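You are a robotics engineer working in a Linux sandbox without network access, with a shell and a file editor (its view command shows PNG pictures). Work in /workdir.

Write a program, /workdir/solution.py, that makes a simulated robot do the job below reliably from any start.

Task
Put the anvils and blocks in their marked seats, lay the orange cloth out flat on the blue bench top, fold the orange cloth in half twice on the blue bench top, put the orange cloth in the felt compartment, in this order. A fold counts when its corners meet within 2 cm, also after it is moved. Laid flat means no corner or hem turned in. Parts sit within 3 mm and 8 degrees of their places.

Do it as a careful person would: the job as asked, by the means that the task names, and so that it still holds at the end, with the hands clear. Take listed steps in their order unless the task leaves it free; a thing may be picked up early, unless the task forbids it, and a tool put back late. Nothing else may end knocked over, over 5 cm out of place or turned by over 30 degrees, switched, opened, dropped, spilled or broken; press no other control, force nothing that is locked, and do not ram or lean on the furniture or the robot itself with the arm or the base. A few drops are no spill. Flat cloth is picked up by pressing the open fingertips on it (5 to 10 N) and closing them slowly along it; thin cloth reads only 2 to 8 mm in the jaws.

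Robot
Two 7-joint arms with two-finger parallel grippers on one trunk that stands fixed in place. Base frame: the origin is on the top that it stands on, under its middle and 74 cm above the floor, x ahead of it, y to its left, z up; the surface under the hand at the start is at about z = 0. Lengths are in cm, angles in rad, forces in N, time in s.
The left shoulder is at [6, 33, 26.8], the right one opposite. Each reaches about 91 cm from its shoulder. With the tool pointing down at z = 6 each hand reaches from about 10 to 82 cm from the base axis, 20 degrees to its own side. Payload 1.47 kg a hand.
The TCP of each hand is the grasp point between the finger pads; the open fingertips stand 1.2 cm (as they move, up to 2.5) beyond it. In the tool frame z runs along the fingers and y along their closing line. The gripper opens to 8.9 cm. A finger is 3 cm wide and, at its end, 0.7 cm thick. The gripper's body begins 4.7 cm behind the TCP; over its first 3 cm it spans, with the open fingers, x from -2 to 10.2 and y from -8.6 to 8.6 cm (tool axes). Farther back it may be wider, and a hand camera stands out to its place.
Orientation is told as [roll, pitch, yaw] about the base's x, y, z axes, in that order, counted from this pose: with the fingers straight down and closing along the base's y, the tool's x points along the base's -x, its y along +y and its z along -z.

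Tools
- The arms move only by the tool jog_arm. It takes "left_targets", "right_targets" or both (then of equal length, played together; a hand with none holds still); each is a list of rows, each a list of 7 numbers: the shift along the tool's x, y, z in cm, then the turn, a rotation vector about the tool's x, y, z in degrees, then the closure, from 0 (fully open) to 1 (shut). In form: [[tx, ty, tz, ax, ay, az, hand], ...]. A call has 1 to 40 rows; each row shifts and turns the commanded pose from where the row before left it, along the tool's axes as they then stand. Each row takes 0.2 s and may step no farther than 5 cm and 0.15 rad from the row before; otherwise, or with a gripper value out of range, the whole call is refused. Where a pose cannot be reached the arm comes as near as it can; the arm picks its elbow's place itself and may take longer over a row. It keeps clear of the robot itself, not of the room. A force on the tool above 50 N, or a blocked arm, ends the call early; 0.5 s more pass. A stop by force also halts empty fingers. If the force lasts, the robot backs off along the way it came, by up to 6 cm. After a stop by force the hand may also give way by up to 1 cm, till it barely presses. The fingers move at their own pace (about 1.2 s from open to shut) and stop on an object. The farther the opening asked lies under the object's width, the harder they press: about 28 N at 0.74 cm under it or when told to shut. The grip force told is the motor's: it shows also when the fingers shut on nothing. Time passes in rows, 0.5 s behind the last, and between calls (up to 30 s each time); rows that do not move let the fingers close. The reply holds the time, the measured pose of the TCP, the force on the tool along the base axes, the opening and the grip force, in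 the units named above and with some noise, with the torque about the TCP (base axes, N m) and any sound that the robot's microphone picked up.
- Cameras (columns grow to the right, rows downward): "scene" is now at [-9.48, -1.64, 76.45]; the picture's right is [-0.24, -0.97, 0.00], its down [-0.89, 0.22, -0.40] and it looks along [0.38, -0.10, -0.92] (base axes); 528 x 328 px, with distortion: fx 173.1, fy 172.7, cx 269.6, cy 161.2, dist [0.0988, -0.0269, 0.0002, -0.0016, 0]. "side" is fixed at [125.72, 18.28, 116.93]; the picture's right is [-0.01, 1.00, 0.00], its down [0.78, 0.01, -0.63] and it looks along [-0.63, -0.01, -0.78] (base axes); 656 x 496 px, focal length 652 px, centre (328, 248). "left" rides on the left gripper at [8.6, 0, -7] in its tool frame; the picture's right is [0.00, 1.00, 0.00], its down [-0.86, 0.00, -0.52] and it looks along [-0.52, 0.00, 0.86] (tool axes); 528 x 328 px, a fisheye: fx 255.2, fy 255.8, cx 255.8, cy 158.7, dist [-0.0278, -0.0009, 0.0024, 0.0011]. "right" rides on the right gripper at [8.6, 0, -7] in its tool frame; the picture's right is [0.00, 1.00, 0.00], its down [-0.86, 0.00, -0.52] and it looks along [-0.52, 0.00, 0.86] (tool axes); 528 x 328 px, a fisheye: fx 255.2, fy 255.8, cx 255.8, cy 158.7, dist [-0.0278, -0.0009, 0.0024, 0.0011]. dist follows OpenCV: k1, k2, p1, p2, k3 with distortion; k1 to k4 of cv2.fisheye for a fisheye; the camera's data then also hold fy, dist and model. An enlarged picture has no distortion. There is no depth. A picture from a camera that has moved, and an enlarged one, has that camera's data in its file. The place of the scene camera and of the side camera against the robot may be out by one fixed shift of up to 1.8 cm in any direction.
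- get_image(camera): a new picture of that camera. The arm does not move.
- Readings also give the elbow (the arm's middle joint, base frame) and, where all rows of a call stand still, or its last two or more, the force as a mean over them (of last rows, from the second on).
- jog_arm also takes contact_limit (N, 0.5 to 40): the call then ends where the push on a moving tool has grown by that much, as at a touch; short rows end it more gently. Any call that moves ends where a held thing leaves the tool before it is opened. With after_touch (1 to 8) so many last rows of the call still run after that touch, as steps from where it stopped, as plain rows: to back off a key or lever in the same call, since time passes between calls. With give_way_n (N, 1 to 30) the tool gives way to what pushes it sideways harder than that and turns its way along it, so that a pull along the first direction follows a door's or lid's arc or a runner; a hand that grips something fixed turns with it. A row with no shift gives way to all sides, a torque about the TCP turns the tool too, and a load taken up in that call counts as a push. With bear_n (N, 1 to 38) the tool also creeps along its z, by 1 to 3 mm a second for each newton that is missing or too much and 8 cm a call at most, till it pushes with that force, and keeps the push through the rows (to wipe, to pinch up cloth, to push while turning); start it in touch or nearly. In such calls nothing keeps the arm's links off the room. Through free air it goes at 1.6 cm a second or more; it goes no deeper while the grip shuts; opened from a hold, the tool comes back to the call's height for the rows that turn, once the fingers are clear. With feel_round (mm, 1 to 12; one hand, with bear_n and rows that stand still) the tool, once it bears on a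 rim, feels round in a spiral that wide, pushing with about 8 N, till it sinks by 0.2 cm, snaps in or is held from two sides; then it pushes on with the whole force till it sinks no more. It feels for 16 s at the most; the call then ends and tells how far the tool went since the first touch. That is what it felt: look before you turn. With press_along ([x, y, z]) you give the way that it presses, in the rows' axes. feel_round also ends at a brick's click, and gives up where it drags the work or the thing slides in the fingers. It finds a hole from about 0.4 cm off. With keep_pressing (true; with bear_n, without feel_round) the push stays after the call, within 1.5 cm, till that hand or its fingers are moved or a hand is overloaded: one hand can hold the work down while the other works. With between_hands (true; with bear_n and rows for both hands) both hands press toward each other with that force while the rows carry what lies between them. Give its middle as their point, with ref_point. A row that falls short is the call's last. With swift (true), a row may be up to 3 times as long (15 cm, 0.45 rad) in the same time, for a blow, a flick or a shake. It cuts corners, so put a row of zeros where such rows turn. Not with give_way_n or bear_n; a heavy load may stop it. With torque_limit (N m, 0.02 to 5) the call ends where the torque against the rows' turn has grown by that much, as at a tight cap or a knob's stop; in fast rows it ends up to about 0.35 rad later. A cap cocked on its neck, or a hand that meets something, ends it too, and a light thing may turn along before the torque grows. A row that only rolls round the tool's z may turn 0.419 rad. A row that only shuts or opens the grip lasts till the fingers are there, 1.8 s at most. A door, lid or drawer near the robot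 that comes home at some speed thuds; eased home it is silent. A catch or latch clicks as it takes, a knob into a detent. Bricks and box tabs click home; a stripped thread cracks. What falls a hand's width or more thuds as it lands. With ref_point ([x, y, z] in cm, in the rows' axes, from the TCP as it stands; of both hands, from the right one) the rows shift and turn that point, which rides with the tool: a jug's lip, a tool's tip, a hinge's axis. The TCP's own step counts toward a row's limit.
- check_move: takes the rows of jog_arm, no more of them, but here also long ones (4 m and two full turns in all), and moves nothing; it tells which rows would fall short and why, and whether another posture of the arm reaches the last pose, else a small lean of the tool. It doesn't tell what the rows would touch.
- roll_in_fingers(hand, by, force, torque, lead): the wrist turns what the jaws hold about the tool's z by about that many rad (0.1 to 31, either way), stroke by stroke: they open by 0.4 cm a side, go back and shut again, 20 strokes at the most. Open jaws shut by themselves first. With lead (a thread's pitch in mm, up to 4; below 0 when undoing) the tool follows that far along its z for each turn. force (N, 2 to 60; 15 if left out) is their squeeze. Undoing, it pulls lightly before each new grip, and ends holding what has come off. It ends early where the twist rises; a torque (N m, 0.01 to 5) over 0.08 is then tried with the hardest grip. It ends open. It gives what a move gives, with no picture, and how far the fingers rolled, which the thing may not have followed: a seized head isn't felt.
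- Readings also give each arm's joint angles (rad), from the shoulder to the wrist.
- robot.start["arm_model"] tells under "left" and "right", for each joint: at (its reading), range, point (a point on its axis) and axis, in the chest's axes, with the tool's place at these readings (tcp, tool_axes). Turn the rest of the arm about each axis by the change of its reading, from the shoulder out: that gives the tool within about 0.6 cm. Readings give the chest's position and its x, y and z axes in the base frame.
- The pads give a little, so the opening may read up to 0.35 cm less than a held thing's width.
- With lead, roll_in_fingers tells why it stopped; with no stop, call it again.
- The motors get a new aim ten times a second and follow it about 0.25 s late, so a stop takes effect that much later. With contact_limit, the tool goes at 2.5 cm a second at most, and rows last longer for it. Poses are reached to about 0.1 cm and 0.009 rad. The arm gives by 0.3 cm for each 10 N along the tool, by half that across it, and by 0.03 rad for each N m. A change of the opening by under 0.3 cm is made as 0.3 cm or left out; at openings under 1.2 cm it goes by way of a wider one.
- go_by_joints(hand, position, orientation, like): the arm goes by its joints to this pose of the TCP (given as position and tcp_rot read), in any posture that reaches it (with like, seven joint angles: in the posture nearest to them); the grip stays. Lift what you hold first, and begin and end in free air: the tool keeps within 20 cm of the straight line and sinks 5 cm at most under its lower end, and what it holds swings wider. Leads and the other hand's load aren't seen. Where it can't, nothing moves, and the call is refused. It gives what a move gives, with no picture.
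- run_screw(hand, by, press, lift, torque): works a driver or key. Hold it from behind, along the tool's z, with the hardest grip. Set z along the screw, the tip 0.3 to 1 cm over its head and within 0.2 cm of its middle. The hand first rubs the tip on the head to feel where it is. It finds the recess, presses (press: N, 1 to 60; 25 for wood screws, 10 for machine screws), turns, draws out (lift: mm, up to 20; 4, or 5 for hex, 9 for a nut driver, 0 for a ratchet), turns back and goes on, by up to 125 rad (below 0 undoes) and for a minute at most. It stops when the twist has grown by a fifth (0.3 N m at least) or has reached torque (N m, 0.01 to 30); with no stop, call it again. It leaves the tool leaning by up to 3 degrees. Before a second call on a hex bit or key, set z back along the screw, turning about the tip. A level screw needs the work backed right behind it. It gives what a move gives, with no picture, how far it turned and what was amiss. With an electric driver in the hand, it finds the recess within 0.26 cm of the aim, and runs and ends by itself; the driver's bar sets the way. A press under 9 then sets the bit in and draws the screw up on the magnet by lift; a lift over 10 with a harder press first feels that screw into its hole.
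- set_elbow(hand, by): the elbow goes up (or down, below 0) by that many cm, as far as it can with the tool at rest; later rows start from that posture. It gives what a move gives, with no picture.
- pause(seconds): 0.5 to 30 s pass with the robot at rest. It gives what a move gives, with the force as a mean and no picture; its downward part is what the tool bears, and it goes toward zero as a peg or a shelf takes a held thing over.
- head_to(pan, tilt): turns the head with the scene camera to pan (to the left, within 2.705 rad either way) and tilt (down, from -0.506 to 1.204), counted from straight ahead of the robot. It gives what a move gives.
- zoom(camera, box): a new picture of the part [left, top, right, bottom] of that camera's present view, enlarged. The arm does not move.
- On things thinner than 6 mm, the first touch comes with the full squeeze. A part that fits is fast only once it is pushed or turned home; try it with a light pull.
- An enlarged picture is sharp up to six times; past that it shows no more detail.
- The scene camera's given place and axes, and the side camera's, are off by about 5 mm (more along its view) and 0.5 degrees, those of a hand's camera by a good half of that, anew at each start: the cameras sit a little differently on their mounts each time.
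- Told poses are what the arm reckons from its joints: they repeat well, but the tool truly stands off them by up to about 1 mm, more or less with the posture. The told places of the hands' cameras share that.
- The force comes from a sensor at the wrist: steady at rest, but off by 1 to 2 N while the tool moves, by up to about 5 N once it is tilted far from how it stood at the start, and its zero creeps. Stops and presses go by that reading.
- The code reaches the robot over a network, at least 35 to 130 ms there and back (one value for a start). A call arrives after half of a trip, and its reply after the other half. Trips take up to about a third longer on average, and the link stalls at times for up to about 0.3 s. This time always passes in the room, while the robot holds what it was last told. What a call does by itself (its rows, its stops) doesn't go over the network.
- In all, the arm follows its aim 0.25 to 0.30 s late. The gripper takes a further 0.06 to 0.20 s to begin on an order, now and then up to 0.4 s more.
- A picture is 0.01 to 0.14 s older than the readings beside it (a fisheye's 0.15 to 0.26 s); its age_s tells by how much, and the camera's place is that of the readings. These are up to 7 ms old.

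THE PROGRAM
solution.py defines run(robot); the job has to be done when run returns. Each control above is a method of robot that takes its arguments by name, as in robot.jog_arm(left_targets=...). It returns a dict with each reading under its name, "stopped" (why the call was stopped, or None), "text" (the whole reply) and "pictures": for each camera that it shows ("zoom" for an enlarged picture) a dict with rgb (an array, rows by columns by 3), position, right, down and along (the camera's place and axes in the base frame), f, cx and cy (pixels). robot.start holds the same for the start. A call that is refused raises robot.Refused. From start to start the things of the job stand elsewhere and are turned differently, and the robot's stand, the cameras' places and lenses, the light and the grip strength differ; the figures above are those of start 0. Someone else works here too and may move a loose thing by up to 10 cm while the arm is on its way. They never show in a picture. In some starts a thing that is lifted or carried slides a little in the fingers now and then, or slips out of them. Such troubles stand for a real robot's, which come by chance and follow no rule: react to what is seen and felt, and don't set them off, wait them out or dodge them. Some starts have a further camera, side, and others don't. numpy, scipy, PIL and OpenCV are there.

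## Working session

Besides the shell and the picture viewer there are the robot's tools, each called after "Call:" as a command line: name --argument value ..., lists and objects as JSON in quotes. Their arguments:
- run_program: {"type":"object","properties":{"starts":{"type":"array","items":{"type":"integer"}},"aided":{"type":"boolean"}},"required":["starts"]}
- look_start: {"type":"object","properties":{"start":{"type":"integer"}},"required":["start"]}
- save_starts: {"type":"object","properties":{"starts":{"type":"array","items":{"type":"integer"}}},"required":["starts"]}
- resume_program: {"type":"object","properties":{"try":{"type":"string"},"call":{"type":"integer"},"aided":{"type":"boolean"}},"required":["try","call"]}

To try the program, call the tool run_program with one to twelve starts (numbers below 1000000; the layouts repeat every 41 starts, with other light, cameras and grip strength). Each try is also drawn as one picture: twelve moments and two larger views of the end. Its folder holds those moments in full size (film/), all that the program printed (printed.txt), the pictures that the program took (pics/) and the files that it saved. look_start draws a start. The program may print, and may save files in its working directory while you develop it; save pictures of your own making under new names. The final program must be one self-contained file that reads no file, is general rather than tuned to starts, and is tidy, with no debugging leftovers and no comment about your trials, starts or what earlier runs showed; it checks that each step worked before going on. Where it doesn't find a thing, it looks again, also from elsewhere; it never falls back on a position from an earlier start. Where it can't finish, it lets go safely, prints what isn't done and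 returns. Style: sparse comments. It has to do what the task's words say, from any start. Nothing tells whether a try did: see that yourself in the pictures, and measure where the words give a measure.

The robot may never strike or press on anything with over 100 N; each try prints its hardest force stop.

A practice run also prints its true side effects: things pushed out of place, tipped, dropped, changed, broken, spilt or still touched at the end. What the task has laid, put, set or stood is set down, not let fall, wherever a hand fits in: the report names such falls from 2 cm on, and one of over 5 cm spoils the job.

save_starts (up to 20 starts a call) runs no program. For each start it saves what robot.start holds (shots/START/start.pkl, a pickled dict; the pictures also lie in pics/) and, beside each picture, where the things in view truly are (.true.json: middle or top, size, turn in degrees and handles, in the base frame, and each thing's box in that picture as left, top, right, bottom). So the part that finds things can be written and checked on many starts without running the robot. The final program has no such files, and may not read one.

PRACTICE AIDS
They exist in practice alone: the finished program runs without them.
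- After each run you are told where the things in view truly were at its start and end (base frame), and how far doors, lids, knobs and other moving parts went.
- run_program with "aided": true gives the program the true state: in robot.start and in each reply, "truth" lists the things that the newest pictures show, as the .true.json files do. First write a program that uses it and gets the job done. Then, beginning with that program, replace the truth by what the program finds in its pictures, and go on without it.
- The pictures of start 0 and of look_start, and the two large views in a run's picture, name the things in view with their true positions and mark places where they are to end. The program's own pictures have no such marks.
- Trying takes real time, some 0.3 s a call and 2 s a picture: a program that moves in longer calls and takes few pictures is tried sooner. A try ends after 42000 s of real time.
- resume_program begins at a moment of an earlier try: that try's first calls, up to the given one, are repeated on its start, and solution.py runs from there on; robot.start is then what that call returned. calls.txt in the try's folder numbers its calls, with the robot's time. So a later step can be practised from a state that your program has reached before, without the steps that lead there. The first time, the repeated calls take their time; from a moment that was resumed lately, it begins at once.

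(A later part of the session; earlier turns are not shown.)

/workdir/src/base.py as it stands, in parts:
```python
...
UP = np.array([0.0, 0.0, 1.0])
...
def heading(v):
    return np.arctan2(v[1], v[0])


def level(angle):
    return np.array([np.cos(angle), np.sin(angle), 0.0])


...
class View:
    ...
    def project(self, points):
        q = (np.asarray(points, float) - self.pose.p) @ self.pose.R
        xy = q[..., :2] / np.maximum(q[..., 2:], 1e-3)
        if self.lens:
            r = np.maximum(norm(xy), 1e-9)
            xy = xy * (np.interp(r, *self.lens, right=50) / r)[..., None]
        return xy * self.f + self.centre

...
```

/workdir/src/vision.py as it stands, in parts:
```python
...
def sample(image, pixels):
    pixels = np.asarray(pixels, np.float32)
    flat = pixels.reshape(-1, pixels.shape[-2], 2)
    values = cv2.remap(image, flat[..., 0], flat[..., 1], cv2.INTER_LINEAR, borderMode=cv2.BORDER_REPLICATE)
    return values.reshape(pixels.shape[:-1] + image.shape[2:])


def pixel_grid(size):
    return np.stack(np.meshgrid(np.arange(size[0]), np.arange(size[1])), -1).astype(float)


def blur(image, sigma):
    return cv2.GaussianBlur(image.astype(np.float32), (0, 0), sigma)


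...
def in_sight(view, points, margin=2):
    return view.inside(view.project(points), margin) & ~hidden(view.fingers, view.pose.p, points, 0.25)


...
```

View /workdir/pics/m.png

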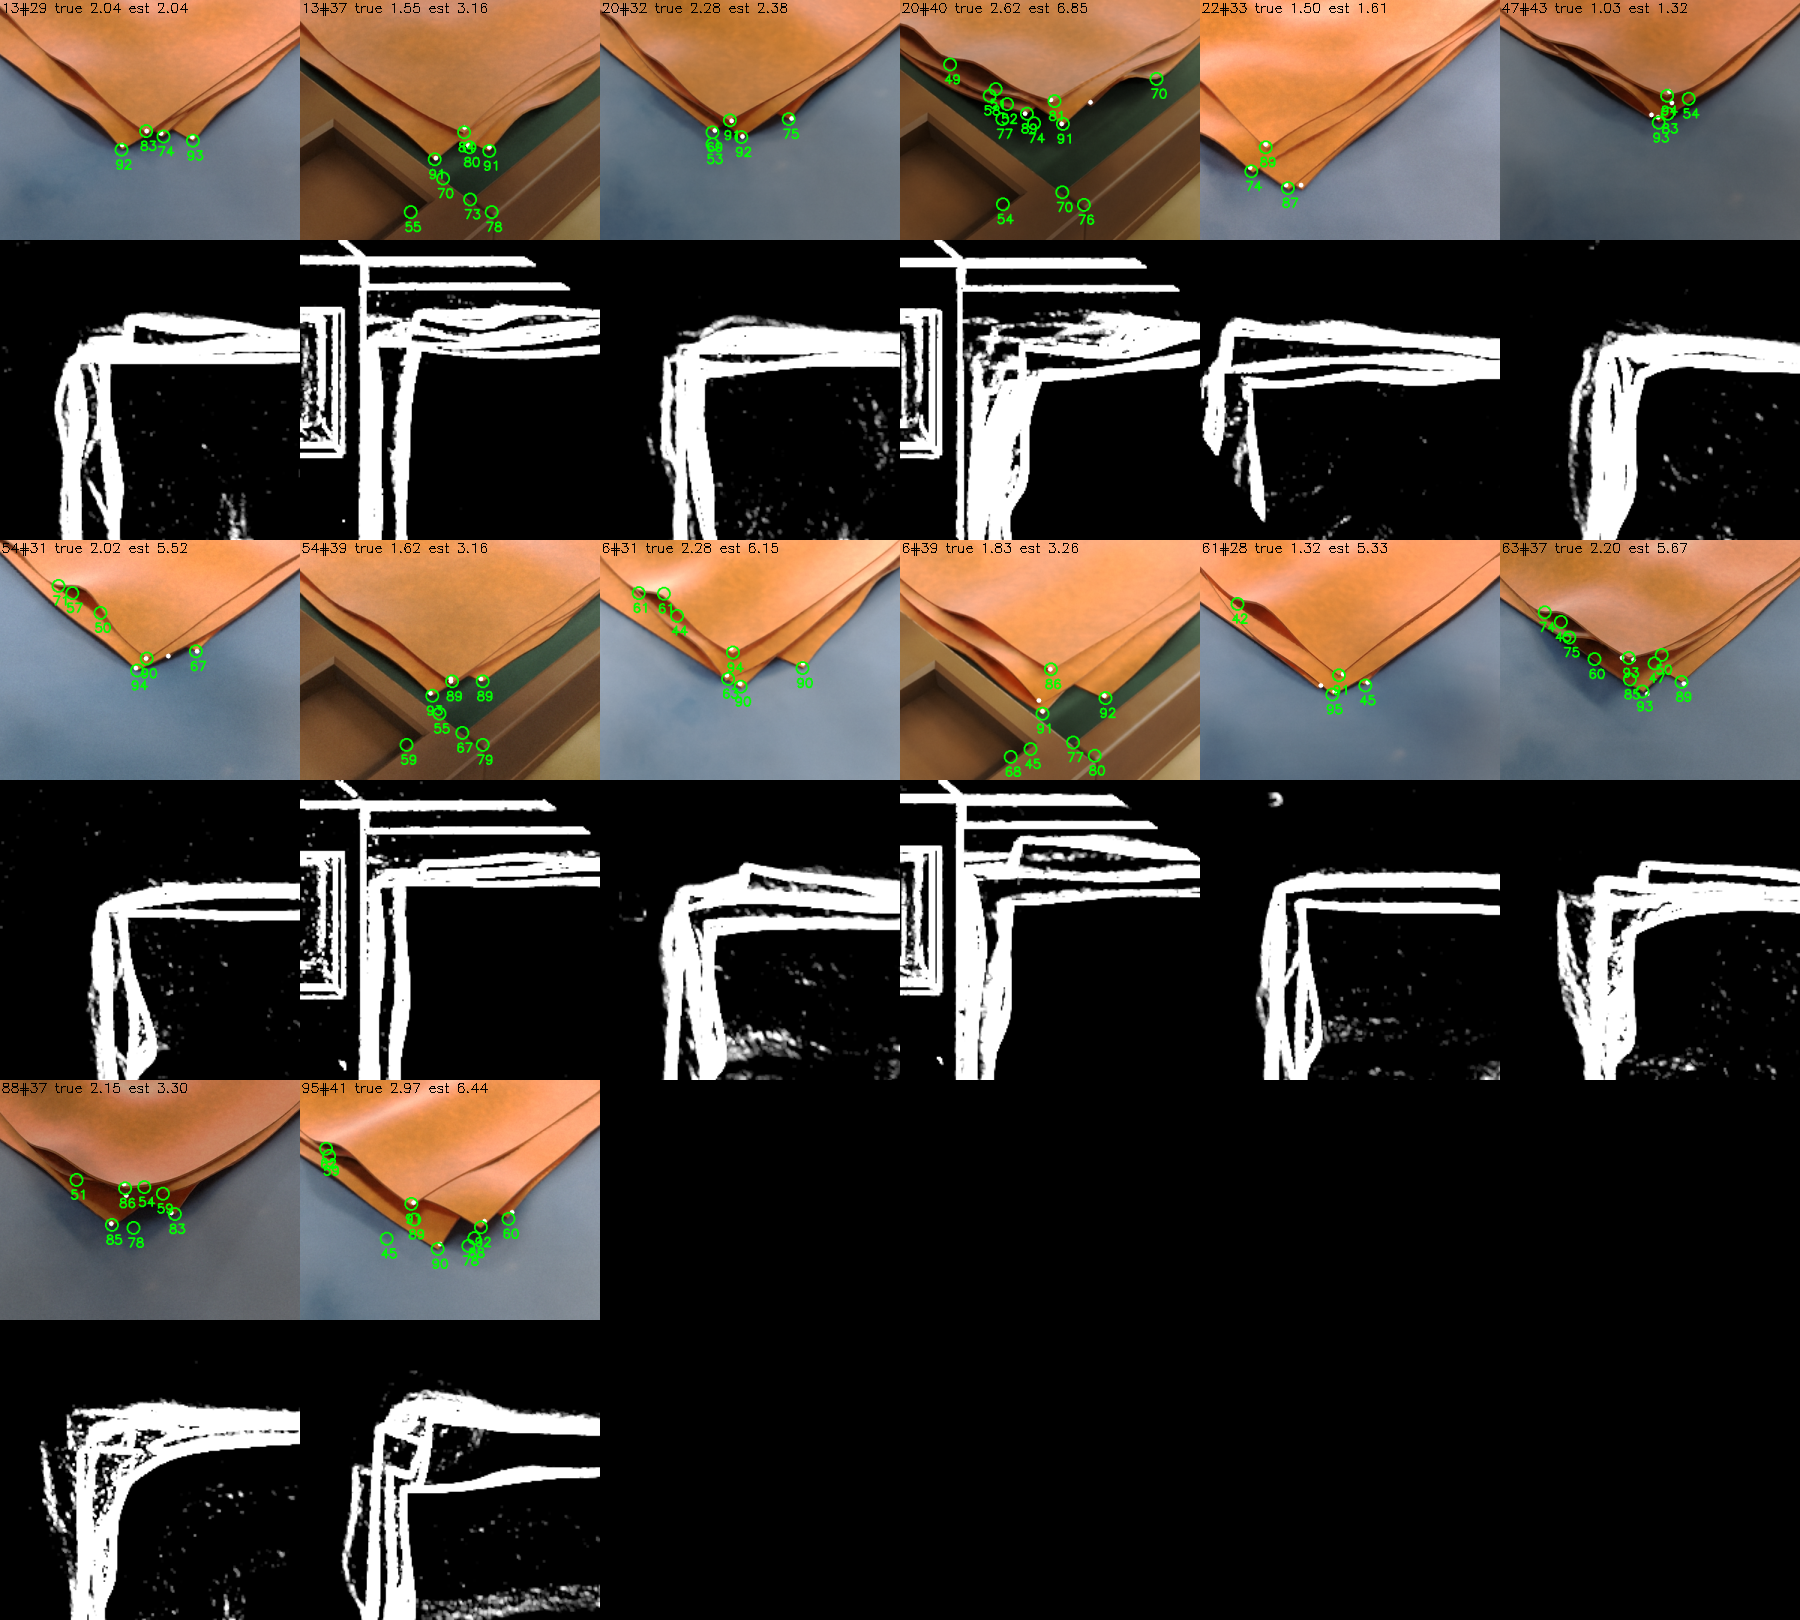

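```bash
cd /workdir; cat > src/chev.py <<'E'
def layer_corners(view, corner, inward):
    """Where the layers' corners show in a view from in front: from each, two sharp edges run inward round a bright wedge."""
    grid, angles = pixel_grid([220, 220]), np.radians(np.arange(-30, 31, 7.5))
    places = corner + 0.3 * UP + (grid * 0.04 - 3.2) @ [level(heading(inward) + s * np.pi / 4) for s in (-1, 1)]
    patch = sample(blur(view.rgb, 0.9), view.project(places))
    tone = np.log(patch[..., 0] + 40) - 0.3 * np.log(patch[..., 2] + 40)
    slope, legs = np.dstack([cv2.Scharr(tone, -1, *d) / 32 for d in ((1, 0), (0, 1))]), {}
    for order, angle in product((1, -1), angles):
        along, across = level(angle)[:2][::order], level(angle + np.pi / 2)[:2][::order]
        rise = np.float32(slope @ across)
        edge = rise - 1.5 * np.abs(slope @ along) - np.max([sample(rise, grid + across * s) for s in (-2.5, 2.5)] + [0 * rise], 0)
        edge = cv2.dilate(np.float32(np.clip(edge / 0.025, 0, 1)), np.ones((2, 2)))
        DBG["edge"] = np.maximum(DBG.get("edge", 0), edge)
        ahead, behind = (np.mean([sample(edge, grid + along * s) for s in steps], 0) for steps in (range(2, 9), range(-9, -3)))
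        legs[order, angle] = ahead - 0.3 * behind
    score = blur(np.max([np.minimum(legs[1, a], legs[-1, b]) for a, b in product(angles, repeat=2) if -0.7 < a + b < 0.45], 0), 1)
    inside = np.roll(patch[..., 0] - patch[..., 2], (-4, -4), (0, 1)) > 0.3 * np.percentile(patch[..., 0] - patch[..., 2], 90)
    peaks = (score == ndimage.maximum_filter(score, 13)) & (score > 0.25) & inside & in_sight(view, places, 12)
    DBG["sc"] = score[peaks]
    return places[peaks]
E
python t18.py 33 24
```

```text
0.2657663822174072
0.42 0.50 0.60 2/2 104#32; 0.54 0.33 1.32 4/2 95#26; 0.57 0.63 0.64 2/2 47#32; 0.62 0.62 6.05 4/2 102#19; 0.64 0.66 1.52 3/2 63#26; 0.64 0.66 0.70 2/2 88#26; 0.67 0.66 4.87 4/2 20#21; 0.71 0.95 0.95 3/2 6#19; 0.71 0.79 4.08 3/2 13#18; 0.71 0.74 1.29 3/2 13#17; 0.73 0.65 0.59 2/2 104#33; 0.79 0.84 5.33 4/2 54#19; 0.81 0.85 3.09 3/2 22#19; 0.86 0.93 5.32 5/2 54#20; 0.87 0.92 1.18 2/2 63#25; 0.98 0.97 3.43 5/2 61#16; 1.01 1.08 1.19 2/2 102#20; 1.03 1.13 1.09 2/4 47#43; 1.14 1.21 2.76 3/2 61#17; 1.14 1.19 3.03 3/2 22#20; 1.26 1.27 1.24 2/2 6#20; 1.32 1.30 1.39 4/4 61#28; 1.35 1.93 1.74 2/2 20#20; 1.40 1.97 0.00 1/2 47#31; 1.50 1.80 3.72 6/4 22#33; 1.55 1.53 7.97 6/4 13#37; 1.59 2.24 2.02 3/2 88#25; 1.62 1.59 3.54 6/4 54#39; 1.83 1.79 3.60 6/4 6#39; 2.02 2.00 2.00 4/4 54#31; 2.04 2.01 2.01 4/4 13#29; 2.15 1.88 3.34 4/4 88#37; 2.20 2.22 5.55 9/4 63#37; 2.28 2.25 2.24 4/4 20#32; 2.28 2.25 2.22 4/4 6#31; 2.62 1.98 5.40 7/4 20#40; 2.88 2.84 8.42 7/2 95#27; 2.97 2.88 5.96 5/4 95#41
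```

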